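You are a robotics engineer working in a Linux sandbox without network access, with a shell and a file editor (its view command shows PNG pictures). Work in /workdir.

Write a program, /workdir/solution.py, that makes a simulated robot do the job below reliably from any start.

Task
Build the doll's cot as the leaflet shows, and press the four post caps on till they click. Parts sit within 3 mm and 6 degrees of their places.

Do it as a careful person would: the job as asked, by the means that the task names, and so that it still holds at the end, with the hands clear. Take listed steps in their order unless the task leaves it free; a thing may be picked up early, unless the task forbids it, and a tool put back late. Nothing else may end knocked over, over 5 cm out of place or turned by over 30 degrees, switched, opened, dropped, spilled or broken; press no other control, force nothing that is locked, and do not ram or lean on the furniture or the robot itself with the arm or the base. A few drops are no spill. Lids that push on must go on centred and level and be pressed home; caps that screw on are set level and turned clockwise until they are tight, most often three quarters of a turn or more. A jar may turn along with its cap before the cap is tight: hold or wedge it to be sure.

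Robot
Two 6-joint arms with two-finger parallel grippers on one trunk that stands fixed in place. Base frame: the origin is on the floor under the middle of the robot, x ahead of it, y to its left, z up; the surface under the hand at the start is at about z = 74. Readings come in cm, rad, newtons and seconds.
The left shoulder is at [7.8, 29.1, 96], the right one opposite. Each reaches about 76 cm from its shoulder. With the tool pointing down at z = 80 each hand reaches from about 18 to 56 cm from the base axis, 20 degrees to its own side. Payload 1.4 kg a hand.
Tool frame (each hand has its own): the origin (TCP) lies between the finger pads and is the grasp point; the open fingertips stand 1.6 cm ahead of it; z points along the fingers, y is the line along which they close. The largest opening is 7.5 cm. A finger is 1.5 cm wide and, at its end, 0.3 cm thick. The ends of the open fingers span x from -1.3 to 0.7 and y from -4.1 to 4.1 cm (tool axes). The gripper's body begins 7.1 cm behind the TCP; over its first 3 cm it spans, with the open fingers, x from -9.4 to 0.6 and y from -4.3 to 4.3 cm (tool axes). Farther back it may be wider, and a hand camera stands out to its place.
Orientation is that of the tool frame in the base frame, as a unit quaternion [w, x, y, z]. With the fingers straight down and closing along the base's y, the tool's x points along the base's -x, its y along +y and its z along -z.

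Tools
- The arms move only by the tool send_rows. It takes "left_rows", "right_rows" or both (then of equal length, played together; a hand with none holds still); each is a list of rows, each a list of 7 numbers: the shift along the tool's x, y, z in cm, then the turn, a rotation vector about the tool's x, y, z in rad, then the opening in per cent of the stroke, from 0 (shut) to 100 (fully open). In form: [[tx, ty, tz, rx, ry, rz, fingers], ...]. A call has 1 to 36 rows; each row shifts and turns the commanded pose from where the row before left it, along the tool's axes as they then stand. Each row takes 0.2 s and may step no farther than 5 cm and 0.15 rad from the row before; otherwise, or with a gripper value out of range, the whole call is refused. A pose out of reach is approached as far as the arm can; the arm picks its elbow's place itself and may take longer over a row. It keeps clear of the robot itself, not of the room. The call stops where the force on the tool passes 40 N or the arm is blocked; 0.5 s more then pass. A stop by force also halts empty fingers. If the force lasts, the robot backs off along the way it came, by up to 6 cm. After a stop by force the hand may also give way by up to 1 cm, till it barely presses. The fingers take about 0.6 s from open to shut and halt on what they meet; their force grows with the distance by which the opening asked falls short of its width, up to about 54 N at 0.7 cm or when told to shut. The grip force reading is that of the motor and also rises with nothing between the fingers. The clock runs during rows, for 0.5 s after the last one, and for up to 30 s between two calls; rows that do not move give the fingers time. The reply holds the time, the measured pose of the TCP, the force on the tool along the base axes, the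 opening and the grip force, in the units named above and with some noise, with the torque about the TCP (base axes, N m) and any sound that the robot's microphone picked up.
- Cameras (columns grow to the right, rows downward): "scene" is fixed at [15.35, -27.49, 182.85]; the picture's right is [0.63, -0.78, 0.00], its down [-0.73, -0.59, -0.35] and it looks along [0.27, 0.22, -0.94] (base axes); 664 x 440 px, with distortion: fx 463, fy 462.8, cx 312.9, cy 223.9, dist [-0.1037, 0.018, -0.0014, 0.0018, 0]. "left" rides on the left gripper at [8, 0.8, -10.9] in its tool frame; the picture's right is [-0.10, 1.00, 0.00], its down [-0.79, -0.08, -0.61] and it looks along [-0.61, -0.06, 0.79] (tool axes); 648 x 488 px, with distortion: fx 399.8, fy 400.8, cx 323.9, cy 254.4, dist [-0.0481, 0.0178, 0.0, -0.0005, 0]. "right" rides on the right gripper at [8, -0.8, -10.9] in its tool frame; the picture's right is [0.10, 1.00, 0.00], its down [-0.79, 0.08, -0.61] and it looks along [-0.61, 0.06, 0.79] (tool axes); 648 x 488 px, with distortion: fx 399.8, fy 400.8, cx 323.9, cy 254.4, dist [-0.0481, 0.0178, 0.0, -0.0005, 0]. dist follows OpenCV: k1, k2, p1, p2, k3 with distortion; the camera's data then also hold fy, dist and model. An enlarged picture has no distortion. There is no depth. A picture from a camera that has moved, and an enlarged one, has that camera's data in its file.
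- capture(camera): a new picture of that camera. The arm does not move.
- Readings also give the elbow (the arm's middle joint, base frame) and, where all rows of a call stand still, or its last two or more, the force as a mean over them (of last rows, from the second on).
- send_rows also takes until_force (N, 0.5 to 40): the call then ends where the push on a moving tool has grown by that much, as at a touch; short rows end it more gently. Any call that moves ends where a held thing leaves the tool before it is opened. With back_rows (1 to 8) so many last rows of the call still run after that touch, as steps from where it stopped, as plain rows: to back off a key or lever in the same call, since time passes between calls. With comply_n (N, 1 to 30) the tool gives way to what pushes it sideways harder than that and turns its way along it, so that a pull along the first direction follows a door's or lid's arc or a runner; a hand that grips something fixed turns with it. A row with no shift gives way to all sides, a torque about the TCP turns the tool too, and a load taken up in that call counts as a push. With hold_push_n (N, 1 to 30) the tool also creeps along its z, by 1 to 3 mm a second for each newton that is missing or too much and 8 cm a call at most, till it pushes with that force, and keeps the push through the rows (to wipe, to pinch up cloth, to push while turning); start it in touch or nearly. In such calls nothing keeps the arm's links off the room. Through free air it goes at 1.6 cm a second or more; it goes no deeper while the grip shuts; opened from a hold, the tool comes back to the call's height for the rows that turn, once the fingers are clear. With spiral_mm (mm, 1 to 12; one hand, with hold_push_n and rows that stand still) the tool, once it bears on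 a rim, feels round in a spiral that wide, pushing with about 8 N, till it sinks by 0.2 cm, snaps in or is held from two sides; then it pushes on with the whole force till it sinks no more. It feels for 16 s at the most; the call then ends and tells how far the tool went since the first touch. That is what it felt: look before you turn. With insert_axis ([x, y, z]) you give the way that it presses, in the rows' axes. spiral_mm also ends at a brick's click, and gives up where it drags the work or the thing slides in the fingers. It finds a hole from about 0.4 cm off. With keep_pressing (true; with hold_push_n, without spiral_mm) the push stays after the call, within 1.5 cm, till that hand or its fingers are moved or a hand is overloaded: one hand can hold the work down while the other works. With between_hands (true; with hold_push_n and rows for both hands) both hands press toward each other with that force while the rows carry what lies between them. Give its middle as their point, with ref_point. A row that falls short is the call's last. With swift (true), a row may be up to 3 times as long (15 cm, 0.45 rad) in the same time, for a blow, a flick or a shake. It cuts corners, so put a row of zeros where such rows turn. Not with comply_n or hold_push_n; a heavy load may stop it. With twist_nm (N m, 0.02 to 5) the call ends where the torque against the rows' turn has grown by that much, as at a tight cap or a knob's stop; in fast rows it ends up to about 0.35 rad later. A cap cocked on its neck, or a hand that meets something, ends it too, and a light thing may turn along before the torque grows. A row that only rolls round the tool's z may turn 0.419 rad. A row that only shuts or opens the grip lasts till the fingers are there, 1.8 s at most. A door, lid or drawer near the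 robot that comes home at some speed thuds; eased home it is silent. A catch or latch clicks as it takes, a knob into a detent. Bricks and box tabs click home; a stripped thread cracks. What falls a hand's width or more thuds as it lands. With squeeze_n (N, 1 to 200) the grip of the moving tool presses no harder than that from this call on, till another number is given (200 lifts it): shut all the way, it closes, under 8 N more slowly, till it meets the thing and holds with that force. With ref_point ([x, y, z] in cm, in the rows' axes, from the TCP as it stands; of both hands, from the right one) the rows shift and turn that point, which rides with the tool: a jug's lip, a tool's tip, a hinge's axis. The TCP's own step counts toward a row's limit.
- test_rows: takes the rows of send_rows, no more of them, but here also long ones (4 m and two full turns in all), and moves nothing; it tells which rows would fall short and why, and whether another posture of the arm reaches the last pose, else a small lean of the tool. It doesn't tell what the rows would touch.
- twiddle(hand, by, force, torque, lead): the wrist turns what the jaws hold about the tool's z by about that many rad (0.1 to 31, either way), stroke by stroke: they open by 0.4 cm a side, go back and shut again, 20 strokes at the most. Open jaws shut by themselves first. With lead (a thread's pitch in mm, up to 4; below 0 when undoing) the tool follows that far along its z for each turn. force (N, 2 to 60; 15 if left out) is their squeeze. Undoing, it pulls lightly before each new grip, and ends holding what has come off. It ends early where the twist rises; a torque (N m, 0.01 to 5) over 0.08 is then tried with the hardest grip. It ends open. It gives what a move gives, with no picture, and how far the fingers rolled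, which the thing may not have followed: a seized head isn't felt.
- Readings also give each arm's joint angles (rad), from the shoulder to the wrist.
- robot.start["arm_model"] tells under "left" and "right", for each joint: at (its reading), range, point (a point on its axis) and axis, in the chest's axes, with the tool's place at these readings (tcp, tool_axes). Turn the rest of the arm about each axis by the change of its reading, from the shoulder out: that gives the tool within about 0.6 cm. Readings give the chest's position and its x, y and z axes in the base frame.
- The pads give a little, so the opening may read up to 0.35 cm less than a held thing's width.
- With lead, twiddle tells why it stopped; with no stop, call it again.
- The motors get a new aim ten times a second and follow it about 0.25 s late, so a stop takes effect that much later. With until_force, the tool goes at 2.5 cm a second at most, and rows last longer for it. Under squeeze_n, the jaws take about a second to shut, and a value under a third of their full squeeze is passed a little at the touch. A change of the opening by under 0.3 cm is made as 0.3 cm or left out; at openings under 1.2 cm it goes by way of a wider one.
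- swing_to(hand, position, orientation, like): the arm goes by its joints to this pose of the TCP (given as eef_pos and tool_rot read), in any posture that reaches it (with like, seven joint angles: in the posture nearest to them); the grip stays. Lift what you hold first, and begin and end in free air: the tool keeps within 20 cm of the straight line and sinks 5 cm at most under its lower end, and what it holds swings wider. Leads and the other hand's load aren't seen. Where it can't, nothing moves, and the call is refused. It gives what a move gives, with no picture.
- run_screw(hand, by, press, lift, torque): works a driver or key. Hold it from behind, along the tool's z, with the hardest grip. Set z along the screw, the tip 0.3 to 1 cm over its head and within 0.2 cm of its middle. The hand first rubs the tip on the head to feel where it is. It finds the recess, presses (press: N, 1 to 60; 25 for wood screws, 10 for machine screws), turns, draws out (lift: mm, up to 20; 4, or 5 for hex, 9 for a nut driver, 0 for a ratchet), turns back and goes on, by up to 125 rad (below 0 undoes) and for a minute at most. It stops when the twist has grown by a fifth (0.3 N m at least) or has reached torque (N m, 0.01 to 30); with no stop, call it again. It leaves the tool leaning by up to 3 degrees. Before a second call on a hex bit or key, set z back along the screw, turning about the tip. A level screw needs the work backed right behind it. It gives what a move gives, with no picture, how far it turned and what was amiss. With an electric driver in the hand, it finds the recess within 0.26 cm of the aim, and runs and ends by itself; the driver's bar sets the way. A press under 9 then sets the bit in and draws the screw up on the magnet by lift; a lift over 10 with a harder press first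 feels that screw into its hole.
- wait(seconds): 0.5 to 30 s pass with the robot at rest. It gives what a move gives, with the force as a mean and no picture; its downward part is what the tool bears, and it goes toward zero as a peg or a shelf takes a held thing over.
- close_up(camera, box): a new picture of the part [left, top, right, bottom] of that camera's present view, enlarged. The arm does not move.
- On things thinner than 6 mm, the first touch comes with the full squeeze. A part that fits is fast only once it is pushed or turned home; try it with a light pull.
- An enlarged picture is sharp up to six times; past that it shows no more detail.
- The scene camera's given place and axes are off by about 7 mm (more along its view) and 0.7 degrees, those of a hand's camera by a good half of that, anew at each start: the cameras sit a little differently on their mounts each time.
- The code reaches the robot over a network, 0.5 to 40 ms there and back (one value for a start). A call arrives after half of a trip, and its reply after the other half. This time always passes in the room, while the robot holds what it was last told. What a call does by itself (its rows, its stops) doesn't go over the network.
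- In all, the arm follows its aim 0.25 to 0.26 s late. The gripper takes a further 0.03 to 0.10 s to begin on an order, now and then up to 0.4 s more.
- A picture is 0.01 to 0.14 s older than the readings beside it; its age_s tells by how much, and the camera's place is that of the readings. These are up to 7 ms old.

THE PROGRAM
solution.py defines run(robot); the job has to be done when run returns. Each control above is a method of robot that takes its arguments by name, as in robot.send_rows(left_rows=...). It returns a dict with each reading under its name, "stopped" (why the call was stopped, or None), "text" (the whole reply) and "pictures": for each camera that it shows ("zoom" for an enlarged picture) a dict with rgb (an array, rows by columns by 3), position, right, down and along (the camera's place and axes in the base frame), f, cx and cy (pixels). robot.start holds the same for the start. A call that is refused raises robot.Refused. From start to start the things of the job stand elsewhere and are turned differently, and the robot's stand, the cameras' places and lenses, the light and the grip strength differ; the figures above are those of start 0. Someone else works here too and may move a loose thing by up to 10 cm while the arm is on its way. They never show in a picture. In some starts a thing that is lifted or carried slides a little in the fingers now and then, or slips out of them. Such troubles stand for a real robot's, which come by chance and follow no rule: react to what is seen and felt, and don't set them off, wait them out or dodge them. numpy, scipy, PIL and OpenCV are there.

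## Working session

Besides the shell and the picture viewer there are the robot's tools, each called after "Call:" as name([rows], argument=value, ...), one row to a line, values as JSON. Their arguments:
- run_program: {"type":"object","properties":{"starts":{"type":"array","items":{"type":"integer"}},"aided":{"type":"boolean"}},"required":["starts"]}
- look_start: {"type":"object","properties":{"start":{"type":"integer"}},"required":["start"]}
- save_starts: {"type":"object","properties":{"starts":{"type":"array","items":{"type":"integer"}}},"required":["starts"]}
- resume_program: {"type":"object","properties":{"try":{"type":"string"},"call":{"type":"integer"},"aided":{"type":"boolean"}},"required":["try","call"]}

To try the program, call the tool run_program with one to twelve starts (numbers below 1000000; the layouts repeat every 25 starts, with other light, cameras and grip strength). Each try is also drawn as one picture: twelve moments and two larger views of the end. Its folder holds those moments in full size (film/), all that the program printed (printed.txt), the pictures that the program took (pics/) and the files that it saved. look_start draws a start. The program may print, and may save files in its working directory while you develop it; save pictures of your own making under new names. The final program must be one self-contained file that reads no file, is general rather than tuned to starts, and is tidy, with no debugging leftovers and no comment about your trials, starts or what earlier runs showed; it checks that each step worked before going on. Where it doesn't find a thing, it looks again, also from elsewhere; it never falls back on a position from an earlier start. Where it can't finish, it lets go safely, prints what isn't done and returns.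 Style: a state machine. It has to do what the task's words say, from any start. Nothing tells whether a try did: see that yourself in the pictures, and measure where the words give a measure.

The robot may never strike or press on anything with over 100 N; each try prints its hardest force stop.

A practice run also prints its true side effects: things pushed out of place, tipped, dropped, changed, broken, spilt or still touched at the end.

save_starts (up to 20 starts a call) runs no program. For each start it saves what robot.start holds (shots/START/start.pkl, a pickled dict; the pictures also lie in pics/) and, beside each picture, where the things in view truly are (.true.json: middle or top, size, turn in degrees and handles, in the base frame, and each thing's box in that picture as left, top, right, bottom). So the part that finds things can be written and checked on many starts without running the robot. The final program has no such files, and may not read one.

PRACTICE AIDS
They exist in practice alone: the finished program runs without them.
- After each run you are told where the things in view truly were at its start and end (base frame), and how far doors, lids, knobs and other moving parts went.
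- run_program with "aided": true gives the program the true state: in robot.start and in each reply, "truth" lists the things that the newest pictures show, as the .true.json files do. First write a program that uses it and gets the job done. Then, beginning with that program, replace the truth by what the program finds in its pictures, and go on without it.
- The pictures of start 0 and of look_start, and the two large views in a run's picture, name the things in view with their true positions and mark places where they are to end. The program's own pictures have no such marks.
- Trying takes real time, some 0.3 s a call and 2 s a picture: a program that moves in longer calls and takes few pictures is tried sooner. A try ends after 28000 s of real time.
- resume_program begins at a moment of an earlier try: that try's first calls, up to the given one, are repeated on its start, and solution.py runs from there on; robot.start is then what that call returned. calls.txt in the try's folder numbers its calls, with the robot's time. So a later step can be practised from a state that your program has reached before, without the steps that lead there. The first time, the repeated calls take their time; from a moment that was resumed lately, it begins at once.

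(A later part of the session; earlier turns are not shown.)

```bash
cd /workdir && cat src/i_plan.py src/j_planner.py
```

```text
# ---------------------------------------------------------------- grasps and places

LEAST_GAP = 0.12  # between a hand and what it passes on its way straight up or down
HALF_TURNS, ALL_ROUND = (0.0, math.pi), np.arange(16) * math.pi / 8
ACROSS = math.pi / 2


class Slot:
    """A part's place in the frame. On its way down the part enters a guide at each of the heights `entries`."""

    def __init__(self, kinds, x, y, z, *entries):
        self.kinds, self.place, self.entries = kinds, shift(x, y, z), entries
        self.heights = np.linspace(0, entries[0] + 1.5, 2 + int(entries[0] / 2))


BOARDS = (HEADBOARD, FOOTBOARD)
STEPS = [[Slot((SLAT,), x, 0, 3.8, 1.2, 0.75) for x in (-6.8, 0, 6.8)],
         [Slot(BOARDS, s * POST_X, 0, RAIL_TOP, PIN_TOP - RAIL_TOP, POST_TOP - RAIL_TOP) for s in BOTH],
         [Slot((SPINDLE,), x, s * POST_Y, RAIL_TOP - TENON, TENON) for s in BOTH for x in HOLES_X],
         [Slot((RAIL,), 0, s * POST_Y, POST_TOP, PIN_TOP - POST_TOP) for s in BOTH],
         [Slot((CAP,), sx * POST_X, sy * POST_Y, 14.9, PIN_TOP - 14.9) for sx in BOTH for sy in BOTH]]
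SLOTS = [slot for step in STEPS for slot in step]


def built(site, step, but=None, slack=0.0):
    """The cot at a site as it is when a step is done."""
    slots = SLOTS[:SLOTS.index(step[-1]) + 1]
    return [Thing(FRAME, site, slack=slack)] + [Thing(slot.kinds[0], site @ slot.place, slack=slack) for slot in slots if slot is not but]


class Grasps:
    """The ways to hold a kind of thing: poses[shape, turn] is the tool's pose in the thing's axes.

    A shape is (place, heading, pitch, width, cost); the turns are those that leave the thing as it was.
    """

    def __init__(self, shapes, turns, lift, spare):
        self.poses = np.array([[turn(z=t) @ tool_pose(*shape[:3]) for t in turns] for shape in shapes])
        self.pitches, self.widths, self.costs = np.array([shape[2:] for shape in shapes]).T
        self.heights, self.spare = np.linspace(0, lift, 3), spare


def tip_drop(pitch):
    """How far the fingertips reach below the TCP."""
    return max(z * math.cos(pitch) + max(front * math.sin(pitch), back * math.sin(pitch)) for z, front, back, _, _ in FINGER_SECTIONS[:2])


def board_grasps(kind):
    profile = kind.body.corners[kind.body.corners[:, 2] > 1]
    tops = {y: profile[abs(profile[:, 1] - y).argmin(), 2] for y in (0, -1.9, -3.8, -4.8, 1.9)}
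    return Grasps([((0, y, top - 0.75), ACROSS, p, 0.6, 0.08 * abs(y) + max(y, 0) + 0.5 * abs(p - 0.3) + 5 * max(p - 0.9, 0))
                   for y, top in tops.items() for p in np.arange(0, 1.26, 0.05)], HALF_TURNS, 4.0, 0.9)


def lifted(poses, height):
    """Poses straight above; but a tool that leans backwards, as to reach under the robot's edge, withdraws along its fingers."""
    return moved(poses, height * np.where(poses[..., 2, :1] > 0.25, poses[..., :3, 2] / np.minimum(poses[..., 2, 2:3], -0.5), (0, 0, 1)))


PITCHES = np.arange(0, 0.8, 0.15)
GRASPS = {
    SLAT: Grasps([((0, -y, 0.15 + tip_drop(p)), ACROSS, p, 3.6, cost + p) for y, cost in ((0, 0), (1.5, 0.15), (3, 0.3), (4.4, 1.5))
                  for p in (*PITCHES, 0.84)], HALF_TURNS, 4.0, 0.8),
    RAIL: Grasps([((-x, 0, 0.2 + tip_drop(p)), 0, p, 2.2, 0.15 * x + p + 6 * (x > 5)) for x in (0, 2.3, 4.6, 9.4, 11.5) for p in PITCHES],
                 HALF_TURNS, 4.0, 0.8),
    HEADBOARD: board_grasps(HEADBOARD),
    FOOTBOARD: board_grasps(FOOTBOARD),
    SPINDLE: Grasps([((0, 0, 9.0 - 1.5 * p), 0, p, 1.24, 1.5 * p) for p in np.arange(0, 0.95, 0.15)], ALL_ROUND, 3.5, 0.8),
    CAP: Grasps([((-0.8 * math.sin(p), 0, 0.3 + tip_drop(p)), 0, p, 2.3, 1.5 * abs(p) + (p < 0)) for p in (-0.75, -0.6, -0.3, *PITCHES, 0.68)],
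                np.arange(24) * math.pi / 12, 4.0, 0.9),
    FRAME: Grasps([((x, s * 5.9, 2.65 + tip_drop(p)), 0, p, 3.2, 0.3 * x) for s in BOTH
                   for x, p in ((0.4, 0.0), (1.4, 0.1), (3.6, 0.3), (5.2, 0.45), (6.2, 0.55), (6.8, 0.65))], HALF_TURNS, 6.0, 0.9)}
RELEASE = 0.45  # how far each finger backs off to let go
PASSING_COST, RELAY_COST, AWKWARD, HOPELESS = 8.0, 8.0, 11.0, 100.0
FINGERTIPS = np.array([(x, y, 1.6) for x in FINGER_SECTIONS[0, 1:3] for y in (-0.22, 0.22)])


class Hooks:
    """Poses of the shut hand with its fingertips just behind an edge of a flat part; the `spots` there and the edges' `normals`."""

    def __init__(self, kind, count):
        (x, y), poses, spots, normals = kind.half, [], [], []
        shares = np.linspace(-1, 1, count) * (1 - 1.9 / max(x, y))
        edges = [(0, x, y * share) for share in (shares if y > x else [0])] + [(ACROSS, y, x * share) for share in (shares if x > y else [0])]
        for (facing, out, along), half_turn in itertools.product(edges, HALF_TURNS):
            edge = turn(z=facing + half_turn) @ shift(out, along, kind.height)
            for swerve, lean, roll in itertools.product(np.linspace(-1.2, 1.2, 9), (0.3, 0.55, 0.75, 0.9, 1.0), np.arange(-2, 3) * math.pi / 4):
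                T = tool_pose((0, 0, 0), swerve, lean) @ turn(z=roll)
                tips, run = apply(T, FINGERTIPS), 0.5 / math.tan(1.38 - lean)
                tip = np.array([0.45 + run * math.cos(swerve), run * math.sin(swerve), -0.5])
                poses.append(edge @ moved(T, tip - [tips[:, 0].min(), tips[:, 1].mean(), tips[:, 2].min()]))
                spots.append(edge[:3, 3])
                normals.append(edge[:3, 0])
        self.poses, self.spots, self.normals = np.array(poses)[:, None], np.array(spots), np.array(normals)


HOOKS = {SLAT: Hooks(SLAT, 3), RAIL: Hooks(RAIL, 7)}


def pinch_costs(room_left, least, scale):
    """Costs that rise steeply as the room for errors runs out."""
    share = scale / np.maximum(room_left, least)
    return np.where(room_left > least, share + share ** 2, np.inf)


def reach_costs(arm, poses, heights):
    """How awkward each pose and the way straight up from it is for an arm, more so near a posture that has failed; infinite where it is out of reach."""
    q = arm.solve(np.array([lifted(poses, height) for height in (heights[0], heights[-1])]))
    failed = sum(5 * np.exp(-((q[0] - posture) ** 2).sum(-1) / 0.08) for posture in arm.failures)
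    return pinch_costs(room(q).min(0), LEAST_ROOM, 1.7) + 0.1 * q[0, ..., 5] ** 2 + failed


def gap_costs(hand, poses, heights, openings, things, wanted=True):
    """How tight the room for the hand is at poses[shape, turn] and on the way up; infinite where it would touch."""
    gap, wanted = np.zeros(poses.shape[:2]), np.broadcast_to(wanted, poses.shape[:2])
    for opening in np.unique(openings):
        some, balls = wanted & (openings == opening)[:, None], hand_balls(hand, opening)
        if some.any():
            stack = [lifted(poses[some], height) for height in heights]
            least = np.minimum(clearance(stack, balls, things, 2.0), clearance(stack, guarded(balls), BODY, 2.0))
            gap[some] = least.reshape(len(heights), -1).min(0) * (height_over_table(poses[some], balls) > 0)
    return pinch_costs(gap, LEAST_GAP, 0.55)


def grasp_costs(arm, kind, place, things, heights=None):
    """The cost of each grasp of a thing at this place: to take it, or with `heights` to put it there."""
    grasps = GRASPS[kind]
    openings = grasps.widths + 2 * (grasps.spare if heights is None else RELEASE)
    poses, heights = place @ grasps.poses, grasps.heights if heights is None else heights
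    costs = reach_costs(arm, poses, heights)
    return costs + gap_costs(arm.hand, poses, heights, openings, things, np.isfinite(costs))


@functools.cache
def fitting_costs(hand, kind, slot):
    """How tight each grasp is at a slot when the rest of its step is in place."""
    site, grasps, step = shift(z=TABLE), GRASPS[kind], next(step for step in STEPS if slot in step)
    return gap_costs(hand, site @ slot.place @ grasps.poses, slot.heights, grasps.widths + 2 * RELEASE, built(site, step, slot))


@functools.cache
def passing_costs(kind):
    """The cost of passing a board from each shape of grasp to each other one: the backs of the hands have to lean apart."""
    grasps = GRASPS[kind]
    back = np.array([(np.interp(-z, -FINGER_SECTIONS[:, 0], FINGER_SECTIONS[:, 2]), 0, z, 1) for z in np.linspace(1.6, -12, 28)])
    backs = (back @ grasps.poses.swapaxes(-1, -2))[..., 1:3]
    gap = np.array([np.linalg.norm(own[:, None, None] - backs[:, 1], axis=-1).min((0, 2)) for own in backs[:, 0]])
    leans, apart = np.add.outer(grasps.pitches, grasps.pitches), -np.add.outer(grasps.poses[:, 0, 1, 3], grasps.poses[:, 0, 1, 3])
    return np.where((apart > np.maximum(3.7, 17 * (1.62 - leans))) & (gap > 1.8), PASSING_COST, np.inf)


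def only(costs, shape, turn):
    """Costs that allow just one grasp."""
    costs = np.full_like(costs, np.inf)
    costs[shape, turn] = 0
    return costs


def differs(A, B, distance, angle):
    change = to_vec(inv(A) @ B)
    return norm(change[:3]) > distance or norm(change[3:]) > angle


def flat_places(xs, ys, height, yaws):
    return np.array([flat(x, y, height, yaw) for x, y, yaw in itertools.product(xs, ys, yaws)])


class Errand:
    """The best way for an arm to take a thing and put it somewhere, from the costs of the grasps at both ends.

    `target` is where the thing ends: in the frame's axes if it goes into a slot, else in the room's.
    There the other arm takes it over if the errand has a `sequel`.
    """

    def __init__(self, arm, thing, taking, putting, target, slot=None):
        grasps = GRASPS[thing.kind]
        costs = grasps.costs + taking.min(1) + putting.min(1)
        shape = costs.argmin()
        self.arm, self.thing, self.slot, self.cost, self.sequel = arm, thing, slot, costs[shape], None
        self.grasp = grasps.poses[shape, taking[shape].argmin()]
        self.target = target @ grasps.poses[shape, putting[shape].argmin()] @ inv(self.grasp)
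        self.width, self.spare, self.lift = grasps.widths[shape], grasps.spare, grasps.heights[-1]


class Drag:
    """A plan to hook a flat part with the fingertips and draw it along the table to `target`."""

    width, spare, lift, slot, sequel = 0.0, 0.0, 4.0, None, None

    def __init__(self, arm, thing, grasp, target, cost):
        self.arm, self.thing, self.grasp, self.target, self.cost = arm, thing, grasp, target, cost


def cheapest(errands):
    return min((errand for errand in errands if errand and np.isfinite(errand.cost)), key=lambda errand: errand.cost, default=None)


# ---------------------------------------------------------------- what to do next

LOOSE = (SLAT, RAIL, CAP)
FOOTPRINT = np.array([(x, y, z, 1.6) for x in np.linspace(-POST_X, POST_X, 9) for y in np.linspace(-POST_Y, POST_Y, 5) for z in (1, 6, 14)])
MEETINGS = flat_places(range(24, 45, 5), range(-12, 13, 6), 0, np.arange(24) * math.pi / 12)
MEETING_HEIGHTS, BACK_OFF = (87, 91, 95), 6.0


def matched(costs):
    """The rows and columns of the cheapest one-to-one pairs, and their costs."""
    costs = np.minimum(costs, HOPELESS)
    rows, columns = optimize.linear_sum_assignment(costs)
    return rows, columns, costs[rows, columns]


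class Planner:
    """Picks the next errand. Parts that cannot be taken when their turn comes are laid handy first,
    and the frame is moved to another `site` if some slot cannot be reached where it stands."""

    def __init__(self, arms, sight):
        self.arms, self.sight, self.frame = arms, sight, sight.frame
        self.filled, self.site, self.weighed, self.ground = {}, None, None, np.zeros((0, 2))
        self.setbacks, self.dice = 0, np.random.default_rng(0)

    def open_slots(self, step):
        return [slot for slot in step if slot not in self.filled]

    def open_steps(self):
        return [step for step in STEPS if self.open_slots(step)]

    def spare(self, step):
        return [thing for thing in self.sight.known(but=self.filled.values()) if thing.kind in step[0].kinds]

    def standing(self, but=None):
        return [thing for thing in self.sight.known(but=[but]) if not isinstance(thing.root.parent, Arm)]

    def left_over(self, step, but=None):
        """What stands round the cot when a step begins."""
        used = [kind for earlier in STEPS[:STEPS.index(step)] for kind in earlier[0].kinds]
        return [thing for thing in self.standing(but) if thing.root is not self.frame and thing.kind not in used]

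    def later(self, site, step, part):
        """What may stand round a part when its turn comes."""
        return self.left_over(step, part) + built(site, step, slack=0.5)

    def note_ground(self):
        """There is table wherever a thing has stood, and in between."""
        feet = [apply(thing.pose, thing.kind.body.corners[thing.kind.body.corners[:, 2] < 1]) for thing in self.standing() if thing.parent is None]
        self.ground = np.vstack([self.ground, np.vstack(feet)[:, :2]])
        self.ground = self.ground[ConvexHull(self.ground).vertices]

    def on_table(self, kind, places):
        edges = ConvexHull(self.ground).equations
        corners = np.array([(sx * kind.half[0], sy * kind.half[1], 0, 1) for sx in BOTH for sy in BOTH]) @ places.transpose(0, 2, 1)
        return (corners[..., :2] @ edges[:, :2].T + edges[:, 2]).max((1, 2)) < (1.6 if kind in HOOKS else 0.5)

    def free_places(self, kind, pitch, balls, things):
        """Places on the table with room for a thing, and how much room there is."""
        yaws = np.arange(0, max(kind.symmetry - 0.1, 0.1), math.pi / 12)
        places = flat_places(np.arange(22, 62, pitch), np.arange(-56, 30, pitch), TABLE, yaws)
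        places = places[self.on_table(kind, places)]
        gap = clearance(places, balls, things, 6.0)
        return places[gap > 1.5], gap[gap > 1.5]

    # ---- costs

    def varied(self, costs):
        """After a setback, other ways than the best ones get a chance."""
        return costs + self.dice.uniform(0, min(self.setbacks, 3), costs.shape)

    def takings(self, arm, part, things):
        if isinstance(part.parent, Arm):
            apart = np.linalg.norm((GRASPS[part.kind].poses - inv(part.place)) * [10, 10, 10, 1], axis=(2, 3))
            return np.where((apart == apart.min()) & (part.parent is arm), 0.0, np.inf)
        return self.varied(grasp_costs(arm, part.kind, part.pose, things))

    def puttings(self, arm, kind, site, slot, things):
        costs = self.varied(grasp_costs(arm, kind, site @ slot.place, things, slot.heights))
        return np.where(GRASPS[kind].pitches[:, None] < 0, np.inf, costs)

    def cot_at(self, site, slack=0.0):
        """The frame and what is in it now, as they would stand at a site."""
        return [Thing(thing.kind, site @ inv(self.frame.pose) @ thing.pose, slack=slack) for thing in self.sight.group(self.frame)]

    def takeable(self, part, things):
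        return any(grasp_costs(arm, part.kind, part.pose, things).min() < AWKWARD for arm in self.arms.values())

    def stranded(self):
        return [part for part in self.standing() if part.kind in LOOSE and part.parent is None and not self.takeable(part, self.standing(part))]

    def supply(self, part, things):
        """The cost of getting a part into each hand in each shape of grasp: at once, and by any means."""
        grasps = GRASPS[part.kind]
        direct = np.array([self.takings(arm, part, things).min(1) for arm in self.arms.values()]) + grasps.costs
        if part.kind in BOARDS:
            return direct, np.minimum(direct, (direct[::-1, :, None] + passing_costs(part.kind)).min(1) + grasps.costs)
        return direct, np.minimum(direct, RELAY_COST + grasps.costs)

    def pairings(self, site, step):
        """A part for each open slot: (slot, part, cost, whether it can go there at once), with the frame at a site."""
        slots, parts = self.open_slots(step), self.spare(step)
        supplies = [self.supply(part, self.later(site, step, part)) for part in parts]
        fits = [{kind: np.array([self.puttings(arm, kind, site, slot, self.left_over(step) + built(site, step, slot)).min(1) for arm in self.arms.values()])
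                 for kind in slot.kinds} for slot in slots]
        costs = np.array([[(supply + fit[part.kind]).min((1, 2)) for part, supply in zip(parts, supplies)] for fit in fits]).reshape(len(slots), -1, 2)
        return [(slots[i], parts[j], cost, costs[i, j, 0] <= cost) for i, j, cost in zip(*matched(costs[..., 1]))]

    def rough_costs(self, sites, step):
        """About what a step costs with the frame at each of many sites."""
        def fit(arm, kind, slot):
            tight = fitting_costs(arm.hand, kind, slot)
            costs, free = np.full((len(sites), *tight.shape), np.inf), np.isfinite(tight)
            costs[:, free] = reach_costs(arm, sites[:, None] @ (slot.place @ GRASPS[kind].poses[free]), slot.heights) + tight[free]
            return costs.min(2)

        parts = self.spare(step)
        supplies = [self.supply(part, [thing for thing in self.left_over(step, part) if thing.kind not in LOOSE])[1] for part in parts]
        fits = [{kind: np.stack([fit(arm, kind, slot) for arm in self.arms.values()], 1) for kind in slot.kinds} for slot in self.open_slots(step)]
        costs = np.array([[(supply + fit[part.kind]).min((1, 2)) for part, supply in zip(parts, supplies)] for fit in fits])
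        return np.array([matched(costs[..., k])[2].sum() for k in range(len(sites))]) if parts else 0.0

    # ---- errands

    def in_the_way(self, site):
        return [thing for thing in self.standing() if thing.kind in LOOSE and thing.parent is None and clearance(site, FOOTPRINT, [thing])[0] < 1.2]

    def frame_errand(self, site):
        """Carries the frame to a site along a straight line."""
        things = [thing for thing in self.standing() if thing not in self.in_the_way(site)]
        others, there = [thing for thing in things if thing.root is not self.frame], self.cot_at(site)
        errands = []
        for arm in self.arms.values():
            errand = Errand(arm, self.frame, self.takings(arm, self.frame, things), grasp_costs(arm, FRAME, site, others + there), site)
            way = raised([between(self.frame.pose, errand.target, share) for share in np.linspace(0, 1, 12)], errand.lift)
            if (np.isfinite(errand.cost) and clearance(way, FOOTPRINT, others).min() > 0.8 and room(arm.solve(way @ errand.grasp)).min() > LEAST_ROOM
                    and clearance(way @ errand.grasp, hand_balls(arm.hand, errand.width), others + BODY).min() > 0.8):
                errands.append(errand)
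        return cheapest(errands)

    def outlook(self, site, stranded):
        """The costs of the rest of the job with the frame at a site."""
        costs = [cost for step in self.open_steps() for _, _, cost, _ in self.pairings(site, step)]
        for part in stranded:
            step = next(step for step in STEPS if part.kind in step[0].kinds)
            soon = [thing for thing in self.standing(part) if thing.root is not self.frame] + self.cot_at(site, 0.5)
            if part in self.in_the_way(site) or not any(self.takeable(part, things) or self.drag(part, things)
                                                        for things in (soon, self.later(site, step, part))):
                costs.append(HOPELESS)
        return costs

    def better_site(self):
        """Where the frame has to go for all parts and slots to be in reach, or None if it may as well stay."""
        here, stranded = self.frame.pose, self.stranded()
        costs = self.outlook(here, stranded)
        if max(costs) < 0.8 * AWKWARD:
            return None
        fixed = [thing for thing in self.standing() if thing.kind not in LOOSE and thing.root is not self.frame]
        sites, gap = self.free_places(FRAME, 2.5, FOOTPRINT, fixed)
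        turns = wrap(np.arctan2(sites[:, 1, 0], sites[:, 0, 0]) - yaw_of(here), math.pi)
        sites[:, :3, :3] = hinge(2, yaw_of(here) + turns)[:, :3, :3]
        effort = 0.15 * np.linalg.norm(sites[:, :3, 3] - here[:3, 3], axis=1) + 1.5 * abs(turns) + 8 / gap
        effort += sum(RELAY_COST / 2 * (clearance(sites, FOOTPRINT, [thing]) < 1.2) for thing in self.standing() if thing.kind in LOOSE)
        guess = effort + sum(2 * (12 - clearance(sites, FOOTPRINT, [part], 12)) for part in stranded)
        guess += np.min([(reach_costs(arm, sites[:, None, None] @ GRASPS[FRAME].poses, (0,)).min(2) + self.takings(arm, self.frame, fixed).min(1)).min(1)
                         for arm in self.arms.values()], 0)
        near = np.argsort(guess)[:min(1200, np.isfinite(guess).sum())]
        near = near[np.argsort(guess[near] + sum(self.rough_costs(sites[near], step) for step in self.open_steps()))]
        options = [(sum(costs) - 2, True, here)]
        for k in near[:300]:
            errand = all(differs(site, sites[k], 3.0, 0.3) for *_, site in options) and self.frame_errand(sites[k])
            if errand:
                costs = self.outlook(sites[k], stranded)
                options.append((sum(costs) + effort[k] / 2 + errand.cost, max(costs) >= HOPELESS, sites[k]))
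            if len(options) > 30 or sum(not hopeless for _, hopeless, _ in options) > 5:
                break
        best = min(options, key=lambda option: option[0])
        return None if best is options[0] else best[2]

    def relay(self, part, step=None, slot=None):
        """Lays a part down nearby; for a slot, so that a hand can take it from there when its turn comes."""
        kind, grasps, things, arms = part.kind, GRASPS[part.kind], self.standing(but=part), list(self.arms.values())
        site = self.frame.pose if self.site is None else self.site
        spots, gap = self.free_places(kind, 3.0, skin_balls(kind, np.eye(4)), things + [Thing(PLOT, T) for T in (site, self.frame.pose)])
        takings = [self.takings(arm, part, things) for arm in arms]
        reach = np.stack([reach_costs(arm, spots[:, None, None] @ grasps.poses, grasps.heights).min(2) for arm in arms], 1) + grasps.costs
        costs = (reach + np.min(takings, 2)).min((1, 2)) + 0.05 * np.linalg.norm(spots[:, :3, 3] - part.pose[:3, 3], axis=1) + 6 / gap
        if slot:
            fits = np.array([self.puttings(arm, kind, site, slot, self.left_over(step, part) + built(site, step, slot)).min(1) for arm in arms])
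            costs += (reach + fits).min((1, 2))
        for k in np.argsort(costs)[:min(40, np.isfinite(costs).sum())]:
            errand = cheapest(Errand(arm, part, taking, grasp_costs(arm, kind, spots[k], things), spots[k]) for arm, taking in zip(arms, takings))
            if errand and (not slot or (self.supply(Thing(kind, spots[k]), self.later(site, step, part))[0] + fits).min() < RELAY_COST):
                return errand
        return None

    def drag(self, part, things):
        """Draws a flat part to where it can be taken, or at least nearer."""
        if part.kind not in HOOKS:
            return None
        hooks, skin, drags = HOOKS[part.kind], skin_balls(part.kind, np.eye(4)), []
        poses, least = part.pose @ hooks.poses, min(clearance(part.pose, skin, things)[0] - 0.1, 0.8)

        def hook_costs(arm, by, wanted):
            costs = np.where(wanted < HOPELESS, reach_costs(arm, moved(poses, by), (0, Drag.lift)), np.inf)
            return costs + gap_costs(arm.hand, moved(poses, by), (0, Drag.lift), np.zeros(len(poses)), things, np.isfinite(costs))

        for arm in self.arms.values():
            first, pulls = self.varied(0.5 * hook_costs(arm, (0, 0, 0), 0.0)) + 3 * poses[..., 2, 2], []
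            for swerve, length in itertools.product(np.linspace(-1.6, 1.6, 13), (4, 7, 10, 14, 19, 25)) if np.isfinite(first).any() else ():
                by = -apply(turn(z=azimuth(arm.hand, part.pose[:3, 3]) + swerve), (length, 0, 0))
                way = unit(by) @ part.pose[:3, :3]
                costs = first + np.where(hooks.normals @ way < -0.6, 3 * hooks.normals @ way + 0.4 * abs(np.cross(hooks.spots, way)[:, 2]), np.inf)[:, None]
                if (np.isfinite(costs).any() and self.on_table(part.kind, moved(part.pose, by)[None])[0]
                        and clearance([moved(part.pose, share * by) for share in np.linspace(0, 1, length)], skin, things).min() > least):
                    taking = min(grasp_costs(other, part.kind, moved(part.pose, by), things).min() for other in self.arms.values())
                    taking = min(taking, AWKWARD if length * math.cos(swerve) > 3 else np.inf)
                    pulls.append((2 * taking + 0.2 * length + 0.5 * abs(swerve) + costs, by))
            for costs, by in sorted(pulls, key=lambda pull: pull[0].min())[:5]:
                costs = costs + 0.2 * hook_costs(arm, by, hook_costs(arm, by / 2, costs))
                drags.append(Drag(arm, part, hooks.poses[costs.argmin(), 0], moved(part.pose, by), costs.min()))
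        return cheapest(drags)

    def handover(self, giver, part, slot):
        """One hand takes a board and passes it, high over the table, to the other, which sets it in."""
        grasps, things = GRASPS[part.kind], self.standing(but=part)
        taker = next(arm for arm in self.arms.values() if arm is not giver)
        taking, putting = self.takings(giver, part, things), self.puttings(taker, part.kind, self.frame.pose, slot, things)
        places = np.vstack([raised(MEETINGS, height) for height in MEETING_HEIGHTS])
        places = places[clearance(places, skin_balls(part.kind, np.eye(4)), things) > 3]

        def meeting_costs(arm, poses):
            return sum(reach_costs(arm, places[:, None] @ (poses @ shift(z=-back)), (0,)) for back in (0, BACK_OFF)) / 2

        ends = (taking.min(1) + grasps.costs)[:, None] + passing_costs(part.kind) + putting.min(1) + grasps.costs
        givings, gettings = np.unravel_index(np.argsort(ends, axis=None)[:200:8], ends.shape)
        costs = ends[givings, gettings] + meeting_costs(giver, grasps.poses[givings, 0]) + meeting_costs(taker, grasps.poses[gettings, 1])
        for best in np.argsort(costs, axis=None)[:min(300, np.isfinite(costs).sum())]:
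            k, pair = np.unravel_index(best, costs.shape)
            given, got = givings[pair], gettings[pair]
            if all(gaps(places[k] @ T @ [shift(), shift(z=-BACK_OFF)], hand_balls(arm.hand, 4), things + BODY).min() > 2.5
                   for arm, T in ((giver, grasps.poses[given, 0]), (taker, grasps.poses[got, 1]))):
                errand = Errand(giver, part, taking, only(taking, given, 0), places[k])
                errand.sequel = Errand(taker, part, only(putting, got, 1), putting, slot.place, slot)
                errand.cost = costs[k, pair]
                return errand
        return None

    def insertion(self, part, slot):
        things = self.standing(but=part)
        strays = [thing for thing in things if thing is not self.frame and thing not in self.filled.values()]
        if clearance([raised(self.frame.pose @ slot.place, height) for height in slot.heights], skin_balls(part.kind, np.eye(4)), strays).min() < 0:
            return None
        errand = cheapest(Errand(arm, part, self.takings(arm, part, things), self.puttings(arm, part.kind, self.frame.pose, slot, things), slot.place, slot)
                          for arm in self.arms.values())
        if part.kind in BOARDS and (errand is None or errand.cost > PASSING_COST):
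            return cheapest([errand] + [self.handover(arm, part, slot) for arm in self.arms.values()])
        return errand

    def preparation(self):
        """The next errand that has to come before the building, if there is one."""
        self.note_ground()
        errand = next(filter(None, (self.drag(part, self.standing(part)) for part in self.stranded())), None)
        if errand:
            return errand
        if self.weighed is None or differs(self.weighed, self.frame.pose, 1.5, 0.15):
            self.site, self.weighed = self.better_site(), self.frame.pose
        site = self.frame.pose if self.site is None else self.site
        blocking = [] if self.site is None else self.in_the_way(site)
        for step in self.open_steps():
            if step[0].kinds[0] in LOOSE:
                for slot, part, cost, direct in self.pairings(site, step):
                    if part in blocking or not direct and cost < HOPELESS:
                        errand = self.relay(part, step, slot) or part in blocking and self.relay(part)
                        if errand:
                            return errand
        return None if self.site is None else self.frame_errand(site)

    def moving_on(self, slot, part):
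        """A spindle gets to the other hand by way of a hole that can be filled again."""
        return cheapest(self.insertion(placed, slot) for hole, placed in self.filled.items() if placed.kind is SPINDLE and self.insertion(part, hole))

    def next_insertion(self, held):
        """Far slots are filled first, as parts in the near ones could bar the way."""
        step = self.open_steps()[0]
        pairs = [(slot, part) for slot, part, *_ in self.pairings(self.frame.pose, step)]
        pairs.sort(key=lambda pair: -apply(self.frame.pose, pair[0].place[:3, 3])[0])
        for slot, part in pairs + list(itertools.product(self.open_slots(step), self.spare(step))):
            if held in (None, part):
                errand = self.insertion(part, slot) or part.kind is SPINDLE and not held and self.moving_on(slot, part)
                if errand:
                    return errand
        return None

    def next_errand(self, held):
        if held is self.frame:
            return None
        if held:
            fitting = held in self.spare(self.open_steps()[0]) and not (held.kind in LOOSE and self.setbacks % 3 == 2)
            return fitting and self.next_insertion(held) or held.kind in LOOSE and self.relay(held) or None
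        return self.preparation() or self.next_insertion(None)
```

```bash
cd /workdir && cat src/c_parts.py src/g_sight.py
```

```text
# ---------------------------------------------------------------- the kit

TABLE = 74.0
BOTH = (-1, 1)
POST_X, POST_Y, POST_TOP, PIN_TOP, RAIL_TOP = 11.9, 6.4, 13.5, 16.0, 5.0
HOLES_X = (-6.9, -2.3, 2.3, 6.9)
TENON = 1.2


def block(xs, ys, zs, rounding=0.0):
    """The room that a piece takes: its middle, its half sizes, and a radius round its upright edges."""
    spans = np.array([xs, ys, zs], float)
    return np.r_[spans.mean(1), abs(spans[:, 1] - spans[:, 0]) / 2, rounding]


def column(x, y, zs, radius):
    return block((x, x), (y, y), zs, radius)


class Kind:
    """A sort of thing: how it looks and the room it takes. Its origin is under its middle."""

    def __init__(self, name, material, solids, blocks, symmetry=math.pi):
        self.name, self.material, self.body, self.symmetry = name, material, Body(solids), symmetry
        self.blocks = np.array(blocks)
        self.half = abs(self.body.corners).max(0)[:2]
        self.height = self.body.corners[:, 2].max()


def frame_kind():
    solids, blocks = [], []
    for s in BOTH:
        side, end = ((-10.9, 10.9), (s * 5.3, s * 7.5), (3, RAIL_TOP)), ((s * 10.8, s * 13), (-5.4, 5.4), (3, RAIL_TOP))
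        solids += [box(*side, WOOD), box(*end, WOOD), box((-10.9, 10.9), (s * 4.3, s * 5.3), (3, 3.8), WOOD)]
        blocks += [block(*side), block(*end), block((-10.9, 10.9), (s * 4.3, s * 5.3), (3, 4.5))]
    for sx, sy in itertools.product(BOTH, BOTH):
        x, y, wide = sx * POST_X, sy * POST_Y, (sx * 10.8, sx * 13)
        solids += [box(wide, (sy * 5.3, sy * 7.5), (0, RAIL_TOP), WOOD),
                   box(wide, (sy * 5.83, sy * 7.5), (RAIL_TOP, POST_TOP), WOOD),
                   round_solid(x, y, [(0.4, POST_TOP), (0.4, PIN_TOP - 0.15), (0.25, PIN_TOP)], WOOD)]
        solids += [box((x + k * 0.37, x + k * 1.1), (sy * 5.3, sy * 5.83), (RAIL_TOP, POST_TOP), WOOD) for k in BOTH]
        solids += [box((sx * a, sx * b), (sy * 4.3, sy * 5.3), (3.8, 4.5), WOOD) for a, b in ((1.87, 4.93), (8.67, 10.8))]
        solids += [hole(sx * h, y, RAIL_TOP, 0.4) for h in HOLES_X[2:]]
        blocks += [block(wide, (sy * 5.3, sy * 7.5), (0, POST_TOP)), column(x, y, (POST_TOP, PIN_TOP), 0.4)]
    return Kind("frame", WOOD, solids, blocks)


def board_kind(name, material, side, top):
    def height(y):
        return top - (top - side) * (y / 5.75) ** 2

    outline = [(-5.75, 0), (5.75, 0)] + [(y, height(y)) for y in np.linspace(-5.75, 5.75, 13)]
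    blocks = [block((-0.3, 0.3), (-y, y), (0, height(y - 1.0))) for y in (5.75, 4.4, 2.6)]
    return Kind(name, material, [Solid([(0.3 * s, y, z) for s in BOTH for y, z in outline], material)], blocks)


def plain_kind(name, material, x, y, height, extra=()):
    spans = (-x, x), (-y, y), (0, height)
    return Kind(name, material, [box(*spans, material), *extra], [block(*spans)])


FRAME = frame_kind()
PLOT = plain_kind("plot", WOOD, 13.0, 7.5, PIN_TOP)
SLAT = plain_kind("slat", BLUE, 1.8, 5.2, 1.0)
RAIL = plain_kind("top rail", WOOD, 13.0, 1.1, 1.4, [hole(x, 0, 1.4, 0.42) for x in (-POST_X, *HOLES_X, POST_X)])
HEADBOARD = board_kind("headboard", PINK, 7.85, 10.8)
FOOTBOARD = board_kind("footboard", GREEN, 6.05, 7.85)
SPINDLE = Kind("spindle", WHITE,
               [round_solid(0, 0, profile, WHITE, pitch=0.2) for profile in
                ([(0.25, 0), (0.4, 0.15), (0.4, TENON)], [(0.62, TENON), (0.62, 9.65)], [(0.4, 9.65), (0.4, 10.55), (0.25, 10.7)])],
               [column(0, 0, (0, 10.7), 0.62)], symmetry=0.0)
CAP = Kind("post cap", YELLOW, [round_solid(0, 0, [(1.15, 0), (1.15, 1.52), (0.93, 2.09), (0.41, 2.4)], YELLOW, pitch=0.15)],
           [column(0, 0, (0, 2.4), 1.15)], symmetry=0.0)
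STAND = plain_kind("spindle stand", BROWN, 4.69, 8.91, 2.5)
RACK = plain_kind("board rack", BROWN, 6.0, 4.0, 2.6)
SHEET = [apply(turn(y=0.53), (x, y, z)) for x in (0, 0.3) for y in (-21, 21) for z in (0.2, 30)]
LEAFLET = Kind("leaflet", WHITE, [Solid(SHEET, WHITE)],
               [block((0.586 * z - 0.3, 16), (-21, 21), (z, z + 2)) for z in range(0, 26, 2)], symmetry=2 * math.pi)
STAND_PLACES = [shift(x, y, 1.3) for x in (-2.5, 2.5) for y in (-6.75, -2.25, 2.25, 6.75)]
RACK_PLACES = {HEADBOARD: shift(-3.8, 0, 0.8), FOOTBOARD: shift(3.8, 0, 0.8)}

# ---------------------------------------------------------------- the hand

FULL_OPENING = 7.5
MOUNT = {"left": from_vec([8.0, 0.8, -10.9, -0.498, -0.548, 1.604]),
         "right": from_vec([8.0, -0.8, -10.9, -0.532, -0.484, 1.415])}
# Sections of a finger: z, front x, back x, and outer and inner y from the pad's face.
FINGER_SECTIONS = np.array([(1.6, 0.45, -0.34, 0.22, 0.0), (1.5, 0.62, -0.75, 0.265, 0.0), (-1.04, 0.55, -2.82, 0.766, 0.056),
                            (-4.2, 0.62, -5.86, 2.01, 0.31), (-7.1, 0.62, -9.4, 2.4, 0.45)])


def finger_body(side):
    rings = [[(x, side * y, z) for x in (front, back) for y in (outer, inner)] for z, front, back, outer, inner in FINGER_SECTIONS]
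    return [Solid(rings[i] + rings[i + 1], METAL, drawn=i < 3, pitch=0.12) for i in range(4)]


FINGERS = {side: Body(finger_body(side)) for side in BOTH}
PALM = Body([box((-9.4, 0.6), (-4.3, 4.3), (-10, -6.4), METAL, drawn=False)])


def hand_scene(mount, opening):
    """The fingers and the palm as their own camera sees them."""
    tool = inv(mount)
    return [(FINGERS[side], tool @ shift(y=side * opening / 2)) for side in BOTH] + [(PALM, tool)]


def finger_balls():
    """Balls (x, y, z, radius) that fill the finger on the +y side of a shut hand."""
    balls, z = [], 1.48
    while z > -7:
        front, back, outer, inner = (np.interp(-z, -FINGER_SECTIONS[:, 0], FINGER_SECTIONS[:, k]) for k in range(1, 5))
        radius = (outer - inner) / 2
        pitch = max(0.5, 1.3 * radius)
        balls += [(x, inner + radius, z, radius) for x in np.linspace(front - radius, back + radius, 1 + int((front - back) / pitch))]
        z -= pitch
    return np.array(balls)


FINGER_BALLS = finger_balls()
PALM_BALLS = np.array([(x, y, -7.8, 1.2) for x in np.linspace(-8.3, -0.5, 5) for y in np.linspace(-3.4, 3.4, 5)]
                      + [(x, y, -10, 2.1) for x in (-7.3, -4.4, -1.5) for y in (-2.6, 0, 2.6)]
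                      + [(-4.4, 0, z, r) for z, r in ((-12, 3.4), (-15, 3.6), (-18, 4.5), (-23, 4.5))]
                      + [(x, 0, -12, 1.3) for x in (0.5, 2.5, 4.5, 6.5)])


def hand_balls(hand, opening):
    finger = FINGER_BALLS + [0, opening / 2, 0, 0]
    return np.vstack([finger, finger * [1, -1, 1, 1], PALM_BALLS, np.r_[apply(MOUNT[hand], (0, 0, -1.2)), 2.1]])


def guarded(balls):
    """The balls of a hand that the robot keeps clear of its own body: not those of the fingers' backs."""
    return balls[(balls[:, 0] > -0.7) | (balls[:, 2] < -7.1)]


def skin_balls(kind, place):
    """Points about 1.2 cm apart on the faces of a kind's blocks, as balls."""
    balls = []
    for x, y, z, *half, rounding in kind.blocks:
        half[2] = max(half[2] - rounding, 0.0)
        grid = np.array(list(itertools.product(*(np.linspace(-h, h, 1 + math.ceil(2 * h / 1.2)) for h in half))))
        skin = grid[(abs(grid) > np.array(half) - 1e-6).any(1)]
        balls.append(np.c_[apply(place, skin + [x, y, z]), np.full(len(skin), rounding)])
    return np.vstack(balls)


# ---------------------------------------------------------------- things and the room between them

TRUNK = Kind("trunk", METAL, PALM.solids,
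             [block((-10, 8), (-38, 38), (0, 27)), block((0, 17.0), (-44, 44), (5, 6.5))] + [column(6, 30 * s, (0, 27), 9.0) for s in BOTH])
HAND = Kind("hand", METAL, PALM.solids,
            [block((-0.9 * (2.2 - z), 0.7), (-5, 5), (z, z + 1)) for z in np.arange(-5, 1)]
            + [block((-12, 3), (-8, 8), (-12, -4.5)), column(-4.4, 0, (-30, -12), 7.5), block((0, 13), (-5.5, 5.5), (-16.5, -7))])
FOREARM_TUBE = Kind("forearm", METAL, PALM.solids, [column(0, 0, (-6, FOREARM + 6), 8.0)])


class Thing:
    """Something of a kind, placed in the room or on a parent: another thing or a hand. It may be `slack` off its place."""

    def __init__(self, kind, place=None, parent=None, slack=0.0):
        self.kind, self.place, self.parent, self.slack = kind, place, parent, slack

    @property
    def pose(self):
        return self.place if self.parent is None else self.parent.pose @ self.place

    @property
    def root(self):
        """The thing that it stands on or in, else itself."""
        return self.parent if isinstance(self.parent, Thing) else self


BODY = [Thing(TRUNK, shift(z=TABLE))]


def clearance(poses, balls, things, enough=4.0):
    """For each of a stack of poses, the least gap between the balls that ride with it and the things, up to `enough`."""
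    poses = np.reshape(poses, (-1, 4, 4))
    points = (balls[:, :3] @ poses[:, :3, :3].transpose(0, 2, 1) + poses[:, None, :3, 3]).reshape(-1, 3)
    radii, gaps = np.tile(balls[:, 3], len(poses)), np.full(len(points), float(enough))
    for thing in things:
        T, blocks = thing.pose, thing.kind.blocks
        outer = blocks[:, 3:6] + blocks[:, 6:] * [1, 1, 0]
        low, high = (blocks[:, :3] - outer).min(0), (blocks[:, :3] + outer).max(0)
        middle, half = apply(T, (low + high) / 2), abs(T[:3, :3]) @ (high - low) / 2
        near = np.flatnonzero(abs(points[:, 0] - middle[0]) - radii < half[0] + enough)
        for axis in (1, 2):
            near = near[abs(points[near, axis] - middle[axis]) - radii[near] < half[axis] + enough]
        if len(near):
            local = (points[near] - T[:3, 3]) @ T[:3, :3]
            for piece in blocks:
                x, y, z = (abs(local - piece[:3]) - piece[3:6]).T
                side = np.hypot(np.maximum(x, 0), np.maximum(y, 0)) + np.minimum(np.maximum(x, y), 0) - piece[6]
                gap = np.hypot(np.maximum(side, 0), np.maximum(z, 0)) + np.minimum(np.maximum(side, z), 0)
                gaps[near] = np.minimum(gaps[near], gap - radii[near] - thing.slack)
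    return gaps.reshape(len(poses), len(balls)).min(1)


def height_over_table(poses, balls):
    poses = np.reshape(poses, (-1, 4, 4))
    return (poses[:, 2, :3] @ balls[:, :3].T + poses[:, 2, 3:] - balls[:, 3]).min(1) - TABLE


# ---------------------------------------------------------------- finding things

# How freely things are fitted: shifts in cm and turns in rad, in the room's axes or, in a hand, the tool's.
ON_TABLE = np.array([1.0, 1.0, 0.25, 0.006, 0.006, 0.1])
IN_PLACE = np.array([0.05, 0.05, 0.4, 0.03, 0.03, 0.01])
ASKEW = np.array([0.3, 0.3, 0.6, 0.1, 0.1, 0.05])
IN_HAND = np.array([0.12, 0.06, 0.12, 0.012, 0.01, 0.012])
SLID = np.array([0.6, 0.06, 0.6, 0.012, 0.12, 0.012])
FRAME_MOVED, FRAME_NUDGED = np.array([3.0, 3.0, 0.2]), np.array([0.1, 0.1, 0.008])
FRAME_FLOOR, FINGER_FLOOR = (0.02, 0.001, 0.0), (0.03, 0.01, 0.002)
HELD_FLOOR, WATCHED_FLOOR = (0.02, 0.003, 0.0), (0.03, 0.004, 0.1)


def nudged(T, x):
    """The pose shifted along, and turned about, the room's axes."""
    return shift(*(T[:3, 3] + x[:3])) @ turn(*x[3:]) @ pose(T[:3, :3])


class View:
    """A picture from a hand's camera, with the readings of that moment."""

    def __init__(self, calibration, hand, q, opening, picture):
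        self.calibration, self.hand, self.q, self.opening, self.picture = calibration, hand, q, opening, picture

    @property
    def camera(self):
        return self.calibration.camera(self.hand, self.q)

    def fingers(self):
        return hand_scene(self.calibration.mount(self.hand), self.opening)

    def scene(self, things):
        back = inv(self.camera)
        return [(thing.kind.body, back @ thing.pose) for thing in things] + self.fingers()

    def ground(self, rays, height):
        """Where rays of the camera meet a level plane, and how far off that is."""
        camera = self.camera
        rays = rays @ camera[:3, :3].T
        distance = (height - camera[2, 3]) / np.minimum(rays[..., 2], -0.05)
        return camera[:3, 3] + rays * distance[..., None], distance


class Sight:
    """The kit's things and where the pictures show them. A thing whose root has no place is not found yet."""

    def __init__(self, link, calibration):
        self.link, self.calibration, self.greys = link, calibration, {hand: [] for hand in SIDE}
        self.frame, self.leaflet, stand, rack = Thing(FRAME), Thing(LEAFLET), Thing(STAND), Thing(RACK)
        self.kit = [self.frame, self.leaflet, *(Thing(kind) for kind in [RAIL] * 2 + [SLAT] * 3 + [CAP] * 4), stand, rack]
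        self.kit += [Thing(SPINDLE, place, stand) for place in STAND_PLACES]
        self.kit += [Thing(kind, place, rack) for kind, place in RACK_PLACES.items()]

    def known(self, but=()):
        return [thing for thing in self.kit if thing.root.place is not None and thing not in but]

    def missing(self):
        return [thing for thing in self.kit if thing.place is None]

    def group(self, root):
        return [root] + [thing for thing in self.kit if thing.parent is root]

    def look(self, arm):
        greys = self.greys[arm.hand]
        picture = Picture(self.link.robot.capture(camera=arm.hand)["pictures"][arm.hand])
        if len(greys) < 7:
            greys.append(picture.grey)
        picture.grey = np.median(greys, axis=0)
        return View(self.calibration, arm.hand, arm.q, arm.opening, picture)

    # ---- the camera's seat on the hand

    def learn_mount(self, views):
        """Finds the open fingers in the mean of some views, where all else is blurred."""
        hand, calibration, picture = views[0].hand, self.calibration, copy.copy(views[0].picture)
        picture.rgb, picture.masks = np.mean([view.picture.rgb for view in views], axis=0), {}
        for view in views:
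            view.picture.grey = picture.grey = views[-1].picture.grey
        tool = inv(calibration.mount(hand))

        def scene_at(T):
            return hand_scene(inv(T), views[0].opening)

        scene = scene_at(tool)
        outlines = [Outline(picture, scene, i) for i in range(2)]
        points = np.vstack([apply(scene[o.index][1], o.points) for o in outlines])[::2]
        across = np.vstack([o.across for o in outlines])[::2].astype(np.float32)
        shifts = np.array(list(itertools.product(*[np.arange(-0.8, 0.81, 0.06)] * 2, np.arange(-1.05, 1.1, 0.15))))
        pixels, dark = picture.project(points + shifts[:, None]).astype(np.float32), picture.mask(METAL, 1)
        inner, outer = (cv2.remap(dark, pixels + d * across, None, cv2.INTER_LINEAR) for d in (-2, 2))
        first = shift(*shifts[np.tanh(2 * (inner - outer)).mean(1).argmax()]) @ tool
        fit = calibration.fit(picture, lambda x: inv(calibration.mount(hand, x)), scene_at, FINGER_FLOOR, (5, 3, 2), first, 2)
        if not fit.good(100, 0.4, 0.1):
            raise Trouble(f"the {hand} camera does not show its fingers")
        calibration.learn(fit)

    # ---- the frame

    def fit_frame(self, view, first):
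        calibration, others = self.calibration, self.known(but=[self.frame])
        rails = [thing for thing in others if thing.kind is RAIL and thing.parent is self.frame]
        others = rails + [thing for thing in others if thing not in rails]
        held = view.scene([thing for thing in others if isinstance(thing.parent, Arm)])
        around = [(thing.kind.body, inv(self.frame.pose) @ thing.pose) for thing in others if not isinstance(thing.parent, Arm)]
        return calibration.fit(view.picture, lambda x: inv(calibration.camera(view.hand, view.q, x)) @ calibration.frame(x),
                               lambda T: [(FRAME.body, T)] + [(body, T @ place) for body, place in around] + held,
                               FRAME_FLOOR, (10, 6, 3, 2), first, 1 + len(rails))

    def frame_guesses(self, view, wide):
        """Poses of the frame before the camera, the likeliest first, and whether the frame would have moved."""
        if self.frame.place is not None:
            yield None, False
            scene = view.scene([self.frame] + self.known(but=[self.frame]))
            first = slide(view.picture, scene, rolls=np.linspace(-0.08, 0.08, 5))[0] @ scene[0][1]
            yield first, False
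            yield first, True
        if wide:
            for T in self.guesses(view, self.frame):
                scene = [(FRAME.body, inv(view.camera) @ T)] + view.fingers()
                yield slide(view.picture, scene, 20, np.linspace(-0.1, 0.1, 7))[0] @ scene[0][1], True

    def sight_frame(self, view, wide=False):
        """Finds the frame in a view and learns from it. Returns the fit, or None."""
        calibration, was = self.calibration, self.frame.place
        calibration.renew_play(view.hand, view.q)
        before = calibration.x.copy(), calibration.P.copy()
        for first, anew in self.frame_guesses(view, wide):
            if anew:
                T = view.camera @ first
                if was is not None and abs(wrap(yaw_of(T) - yaw_of(was))) > math.pi / 2:
                    first, T = first @ turn(z=math.pi), T @ turn(z=math.pi)
                calibration.put_frame(T, FRAME_MOVED)
                self.frame.place = calibration.frame()
            fit = self.fit_frame(view, first)
            if fit.good(200 if anew else 50, 0.55 if anew else 0.5 + 10 / (fit.count + 1)) and norm(fit.x) < 6:
                calibration.learn(fit)
                self.frame.place = calibration.frame()
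                return fit
            (calibration.x, calibration.P), self.frame.place = (v.copy() for v in before), was
        return None

    # ---- loose things

    def seeds(self, view, root):
        """Places on the table where a view shows the thing's colour and nothing known accounts for it."""
        kind, picture = root.kind, view.picture
        if kind is LEAFLET:
            return [self.frame.pose[:2, 3] + [behind, 0] for behind in (16, 26, 36)], 10.0
        free = ~picture.cover(view.scene(self.known(but=self.group(root))), 4)
        v, u = np.nonzero((picture.mask(kind.material, 4)[:free.shape[0], :free.shape[1]] > 0.6) & free)
        level = TABLE + min(kind.height / 2, 5)
        points, distance = view.ground(picture.rays(4 * np.c_[u, v] + 1.5), level)
        area = (4 / picture.f[0]) ** 2 * distance ** 3 / (view.camera[2, 3] - level)
        cell, seeds = max(3.0, 0.6 * kind.half.max()), []
        cells = np.floor(points[:, :2] / cell)
        for one in np.unique(cells[(distance < 85) & (points[:, 0] > 8)], axis=0):
            inside = (cells == one).all(1)
            if area[inside].sum() > min(0.5 * kind.half.prod(), 0.12 * cell ** 2):
                seeds.append((area[inside].sum(), points[inside, :2].mean(0)))
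        return [seed for _, seed in sorted(seeds, key=lambda s: -s[0])[:24]], cell

    def guesses(self, view, root):
        """Poses at which the thing's outline lies on its colours, best first."""
        members = [(thing.kind.body, np.eye(4) if thing is root else thing.place) for thing in self.group(root)]
        members, back, fingers = members[:1] if root is self.frame else members, inv(view.camera), view.fingers()
        kind, middle = root.kind, np.array([0, 0, min(root.kind.height / 2, 5)])
        period = 2 * math.pi if kind is RACK else kind.symmetry
        yaws = np.linspace(-0.3, 0.3, 9) if kind is LEAFLET else np.arange(0, period + 0.01, min(1.7 / kind.half.max(), 0.3))

        def slid(T, reach):
            was = apply(back @ T, middle)
            M, score = slide(view.picture, [(body, back @ T @ place) for body, place in members] + fingers,
                             view.picture.f[0] * reach / norm(was), shrink=4, tracked=len(members))
            return score, flat(*view.ground(unit(apply(M, was)), TABLE + middle[2])[0][:2], TABLE, yaw_of(T))

        seeds, reach = self.seeds(view, root)
        found = []
        for seed in seeds:
            T = max((slid(flat(*seed, TABLE, yaw), reach) for yaw in yaws), key=lambda guess: guess[0])[1]
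            found.append(max((slid(T @ turn(z=d), 2.0) for d in (-0.08, -0.04, 0, 0.04, 0.08)), key=lambda guess: guess[0]))
        return [T for score, T in sorted(found, key=lambda guess: -guess[0])[:4] if score > 0.2]

    def fit_loose(self, view, root, reaches=(10, 6, 3, 2)):
        """Fits a thing on the table, with all that stands in it."""
        group, back, start = self.group(root), inv(view.camera), root.pose
        members = [(thing.kind.body, inv(start) @ thing.pose) for thing in group]
        start, rest = flat(*start[:2, 3], TABLE, yaw_of(start)), view.scene(self.known(but=group))

        def scene_of(x):
            T = back @ nudged(start, x)
            return [(body, T @ place) for body, place in members] + rest

        fit = Fit(view.picture, scene_of, ON_TABLE, reaches, len(members))
        fit.pose = nudged(start, fit.x)
        return fit

    def agreement(self, views, root):
        """The share of the thing's outline that all the views confirm."""
        group = self.group(root)
        scenes = [(view.picture, view.scene(group + self.known(but=group))) for view in views]
        outlines = [Outline(picture, scene, i, most=100).search(3) for picture, scene in scenes for i in range(len(group))]
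        return joined(outlines, "coloured").sum() / ((~joined(outlines, "faint")).sum() + 10)

    def overlaps(self, root):
        waist = skin_balls(root.kind, np.eye(4)) * [1, 1, 0, 0] + [0, 0, min(root.kind.height / 2, 1.2), 0]
        return root.kind is not LEAFLET and clearance(root.pose, waist, self.known(but=self.group(root)))[0] < -0.35

    def find(self, root, views):
        """Searches the views for a thing that has no place."""
        for view in views:
            for T in self.guesses(view, root):
                root.place = T
                fit = self.fit_loose(view, root)
                root.place = fit.pose
                if fit.good(30, 0.35 if root.kind is LEAFLET else 0.6) and not self.overlaps(root) and self.agreement(views, root) > 0.45:
                    return fit
            root.place = None
        return None

    def sight_loose(self, view, root, wide=True):
        """Finds a thing on the table anew, where it was or, if `wide`, elsewhere in the view."""
        was, group = root.place, self.group(root)
        scene = view.scene(group + self.known(but=group))
        for reach in (0, 50)[:1 + wide]:
            if reach:
                middle = apply(slide(view.picture, scene, reach, tracked=len(group))[0] @ scene[0][1], (0, 0, root.kind.height / 2))
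                root.place = flat(*view.ground(unit(middle), TABLE + root.kind.height / 2)[0][:2], TABLE, yaw_of(was))
            fit = self.fit_loose(view, root, (16, 10, 6, 3, 2))
            if fit.good(30, 0.6, 0.3):
                root.place = fit.pose
                return fit
        root.place = None
        return wide and self.find(root, [view])

    def nearest_first(self, views, point):
        """The views that have a point well inside their picture."""
        seen = [(apply(inv(view.camera), point), view) for view in views]
        return [view for at, view in sorted(seen, key=lambda s: norm(s[0])) if at[2] > 5 and view.picture.inside(view.picture.project(at), 25)]

    def take_stock(self, views):
        """Finds what has no place yet, and places the rest anew. Tells whether the frame is among them."""
        if self.frame.place is None:
            views = sorted(views, key=lambda view: -view.picture.mask(WOOD, 4).sum())
            first = next((view for view in views if self.sight_frame(view, wide=True)), None)
            if first is None:
                return False
            for view in sorted(views, key=lambda view: view.hand != first.hand):
                if view is not first:
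                    self.sight_frame(view)
        for root in self.kit[1:]:
            if root.parent is None and (root.place is not None or self.find(root, views)):
                for view in self.nearest_first(views, apply(root.pose, (0, 0, root.kind.height / 2)))[:4]:
                    fit = self.fit_loose(view, root)
                    if fit.good(30, 0.6, 0.4):
                        root.place = fit.pose
                        break
        return True

    # ---- parts in a hand or in the frame

    def fit_placed(self, view, part, askew=False):
        """Fits a part in the frame: about where it should be, or `askew` from several heights."""
        back, rest, fits = inv(view.camera), view.scene(self.known(but=[part])), []
        for height in (0, 0.6, 1.2, 2.4) if askew else (0,):
            start = raised(part.pose, height)
            fits.append(Fit(view.picture, lambda x: [(part.kind.body, back @ nudged(start, x))] + rest,
                            *((ASKEW, (16, 10, 6, 3, 2)) if askew else (IN_PLACE, (8, 4, 2)))))
            fits[-1].pose = nudged(start, fits[-1].x)
        return max(fits, key=lambda fit: fit.hits)

    def sight_held(self, view, part):
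        """Finds how a part lies between the fingers of either hand, also after it has slid. Returns the fit, or None."""
        calibration, arm, rest = self.calibration, part.parent, view.scene(self.known(but=[part]))
        calibration.renew_play(arm.hand, arm.q)
        before, floor = calibration.P, HELD_FLOOR if view.hand == arm.hand else WATCHED_FLOOR

        def seen_at(x):
            return inv(calibration.camera(view.hand, view.q, x)) @ calibration.tool(arm.hand, arm.q, x) @ calibration.held(x)

        def fitted(spread, reaches):
            calibration.P = before.copy()
            calibration.doubt(calibration.HELD, spread)
            return calibration.fit(view.picture, seen_at, lambda T: [(part.kind.body, T)] + rest, floor, reaches), calibration.P

        fit, doubted = fitted(IN_HAND / 5, (8, 4, 2))
        if not fit.good(25, 0.75, 0.4) or norm(fit.x) > 3:
            for reaches in ((12, 6, 3, 2), (30, 18, 10, 6, 3, 2)):
                slid = fitted(SLID, reaches)
                if slid[0].hits > 1.18 * fit.hits + 3 * (norm(slid[0].x) - norm(fit.x)):
                    fit, doubted = slid
        shaded = part.kind is SPINDLE and fit.count >= 25 and fit.share > 0.75  # in the hand's shadow it does not look white
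        if not (shaded or fit.good(25, 0.5, 0.0)):
            calibration.P = before
            return None
        calibration.P = doubted
        calibration.learn(fit)
        part.place = calibration.held()
        return fit
```

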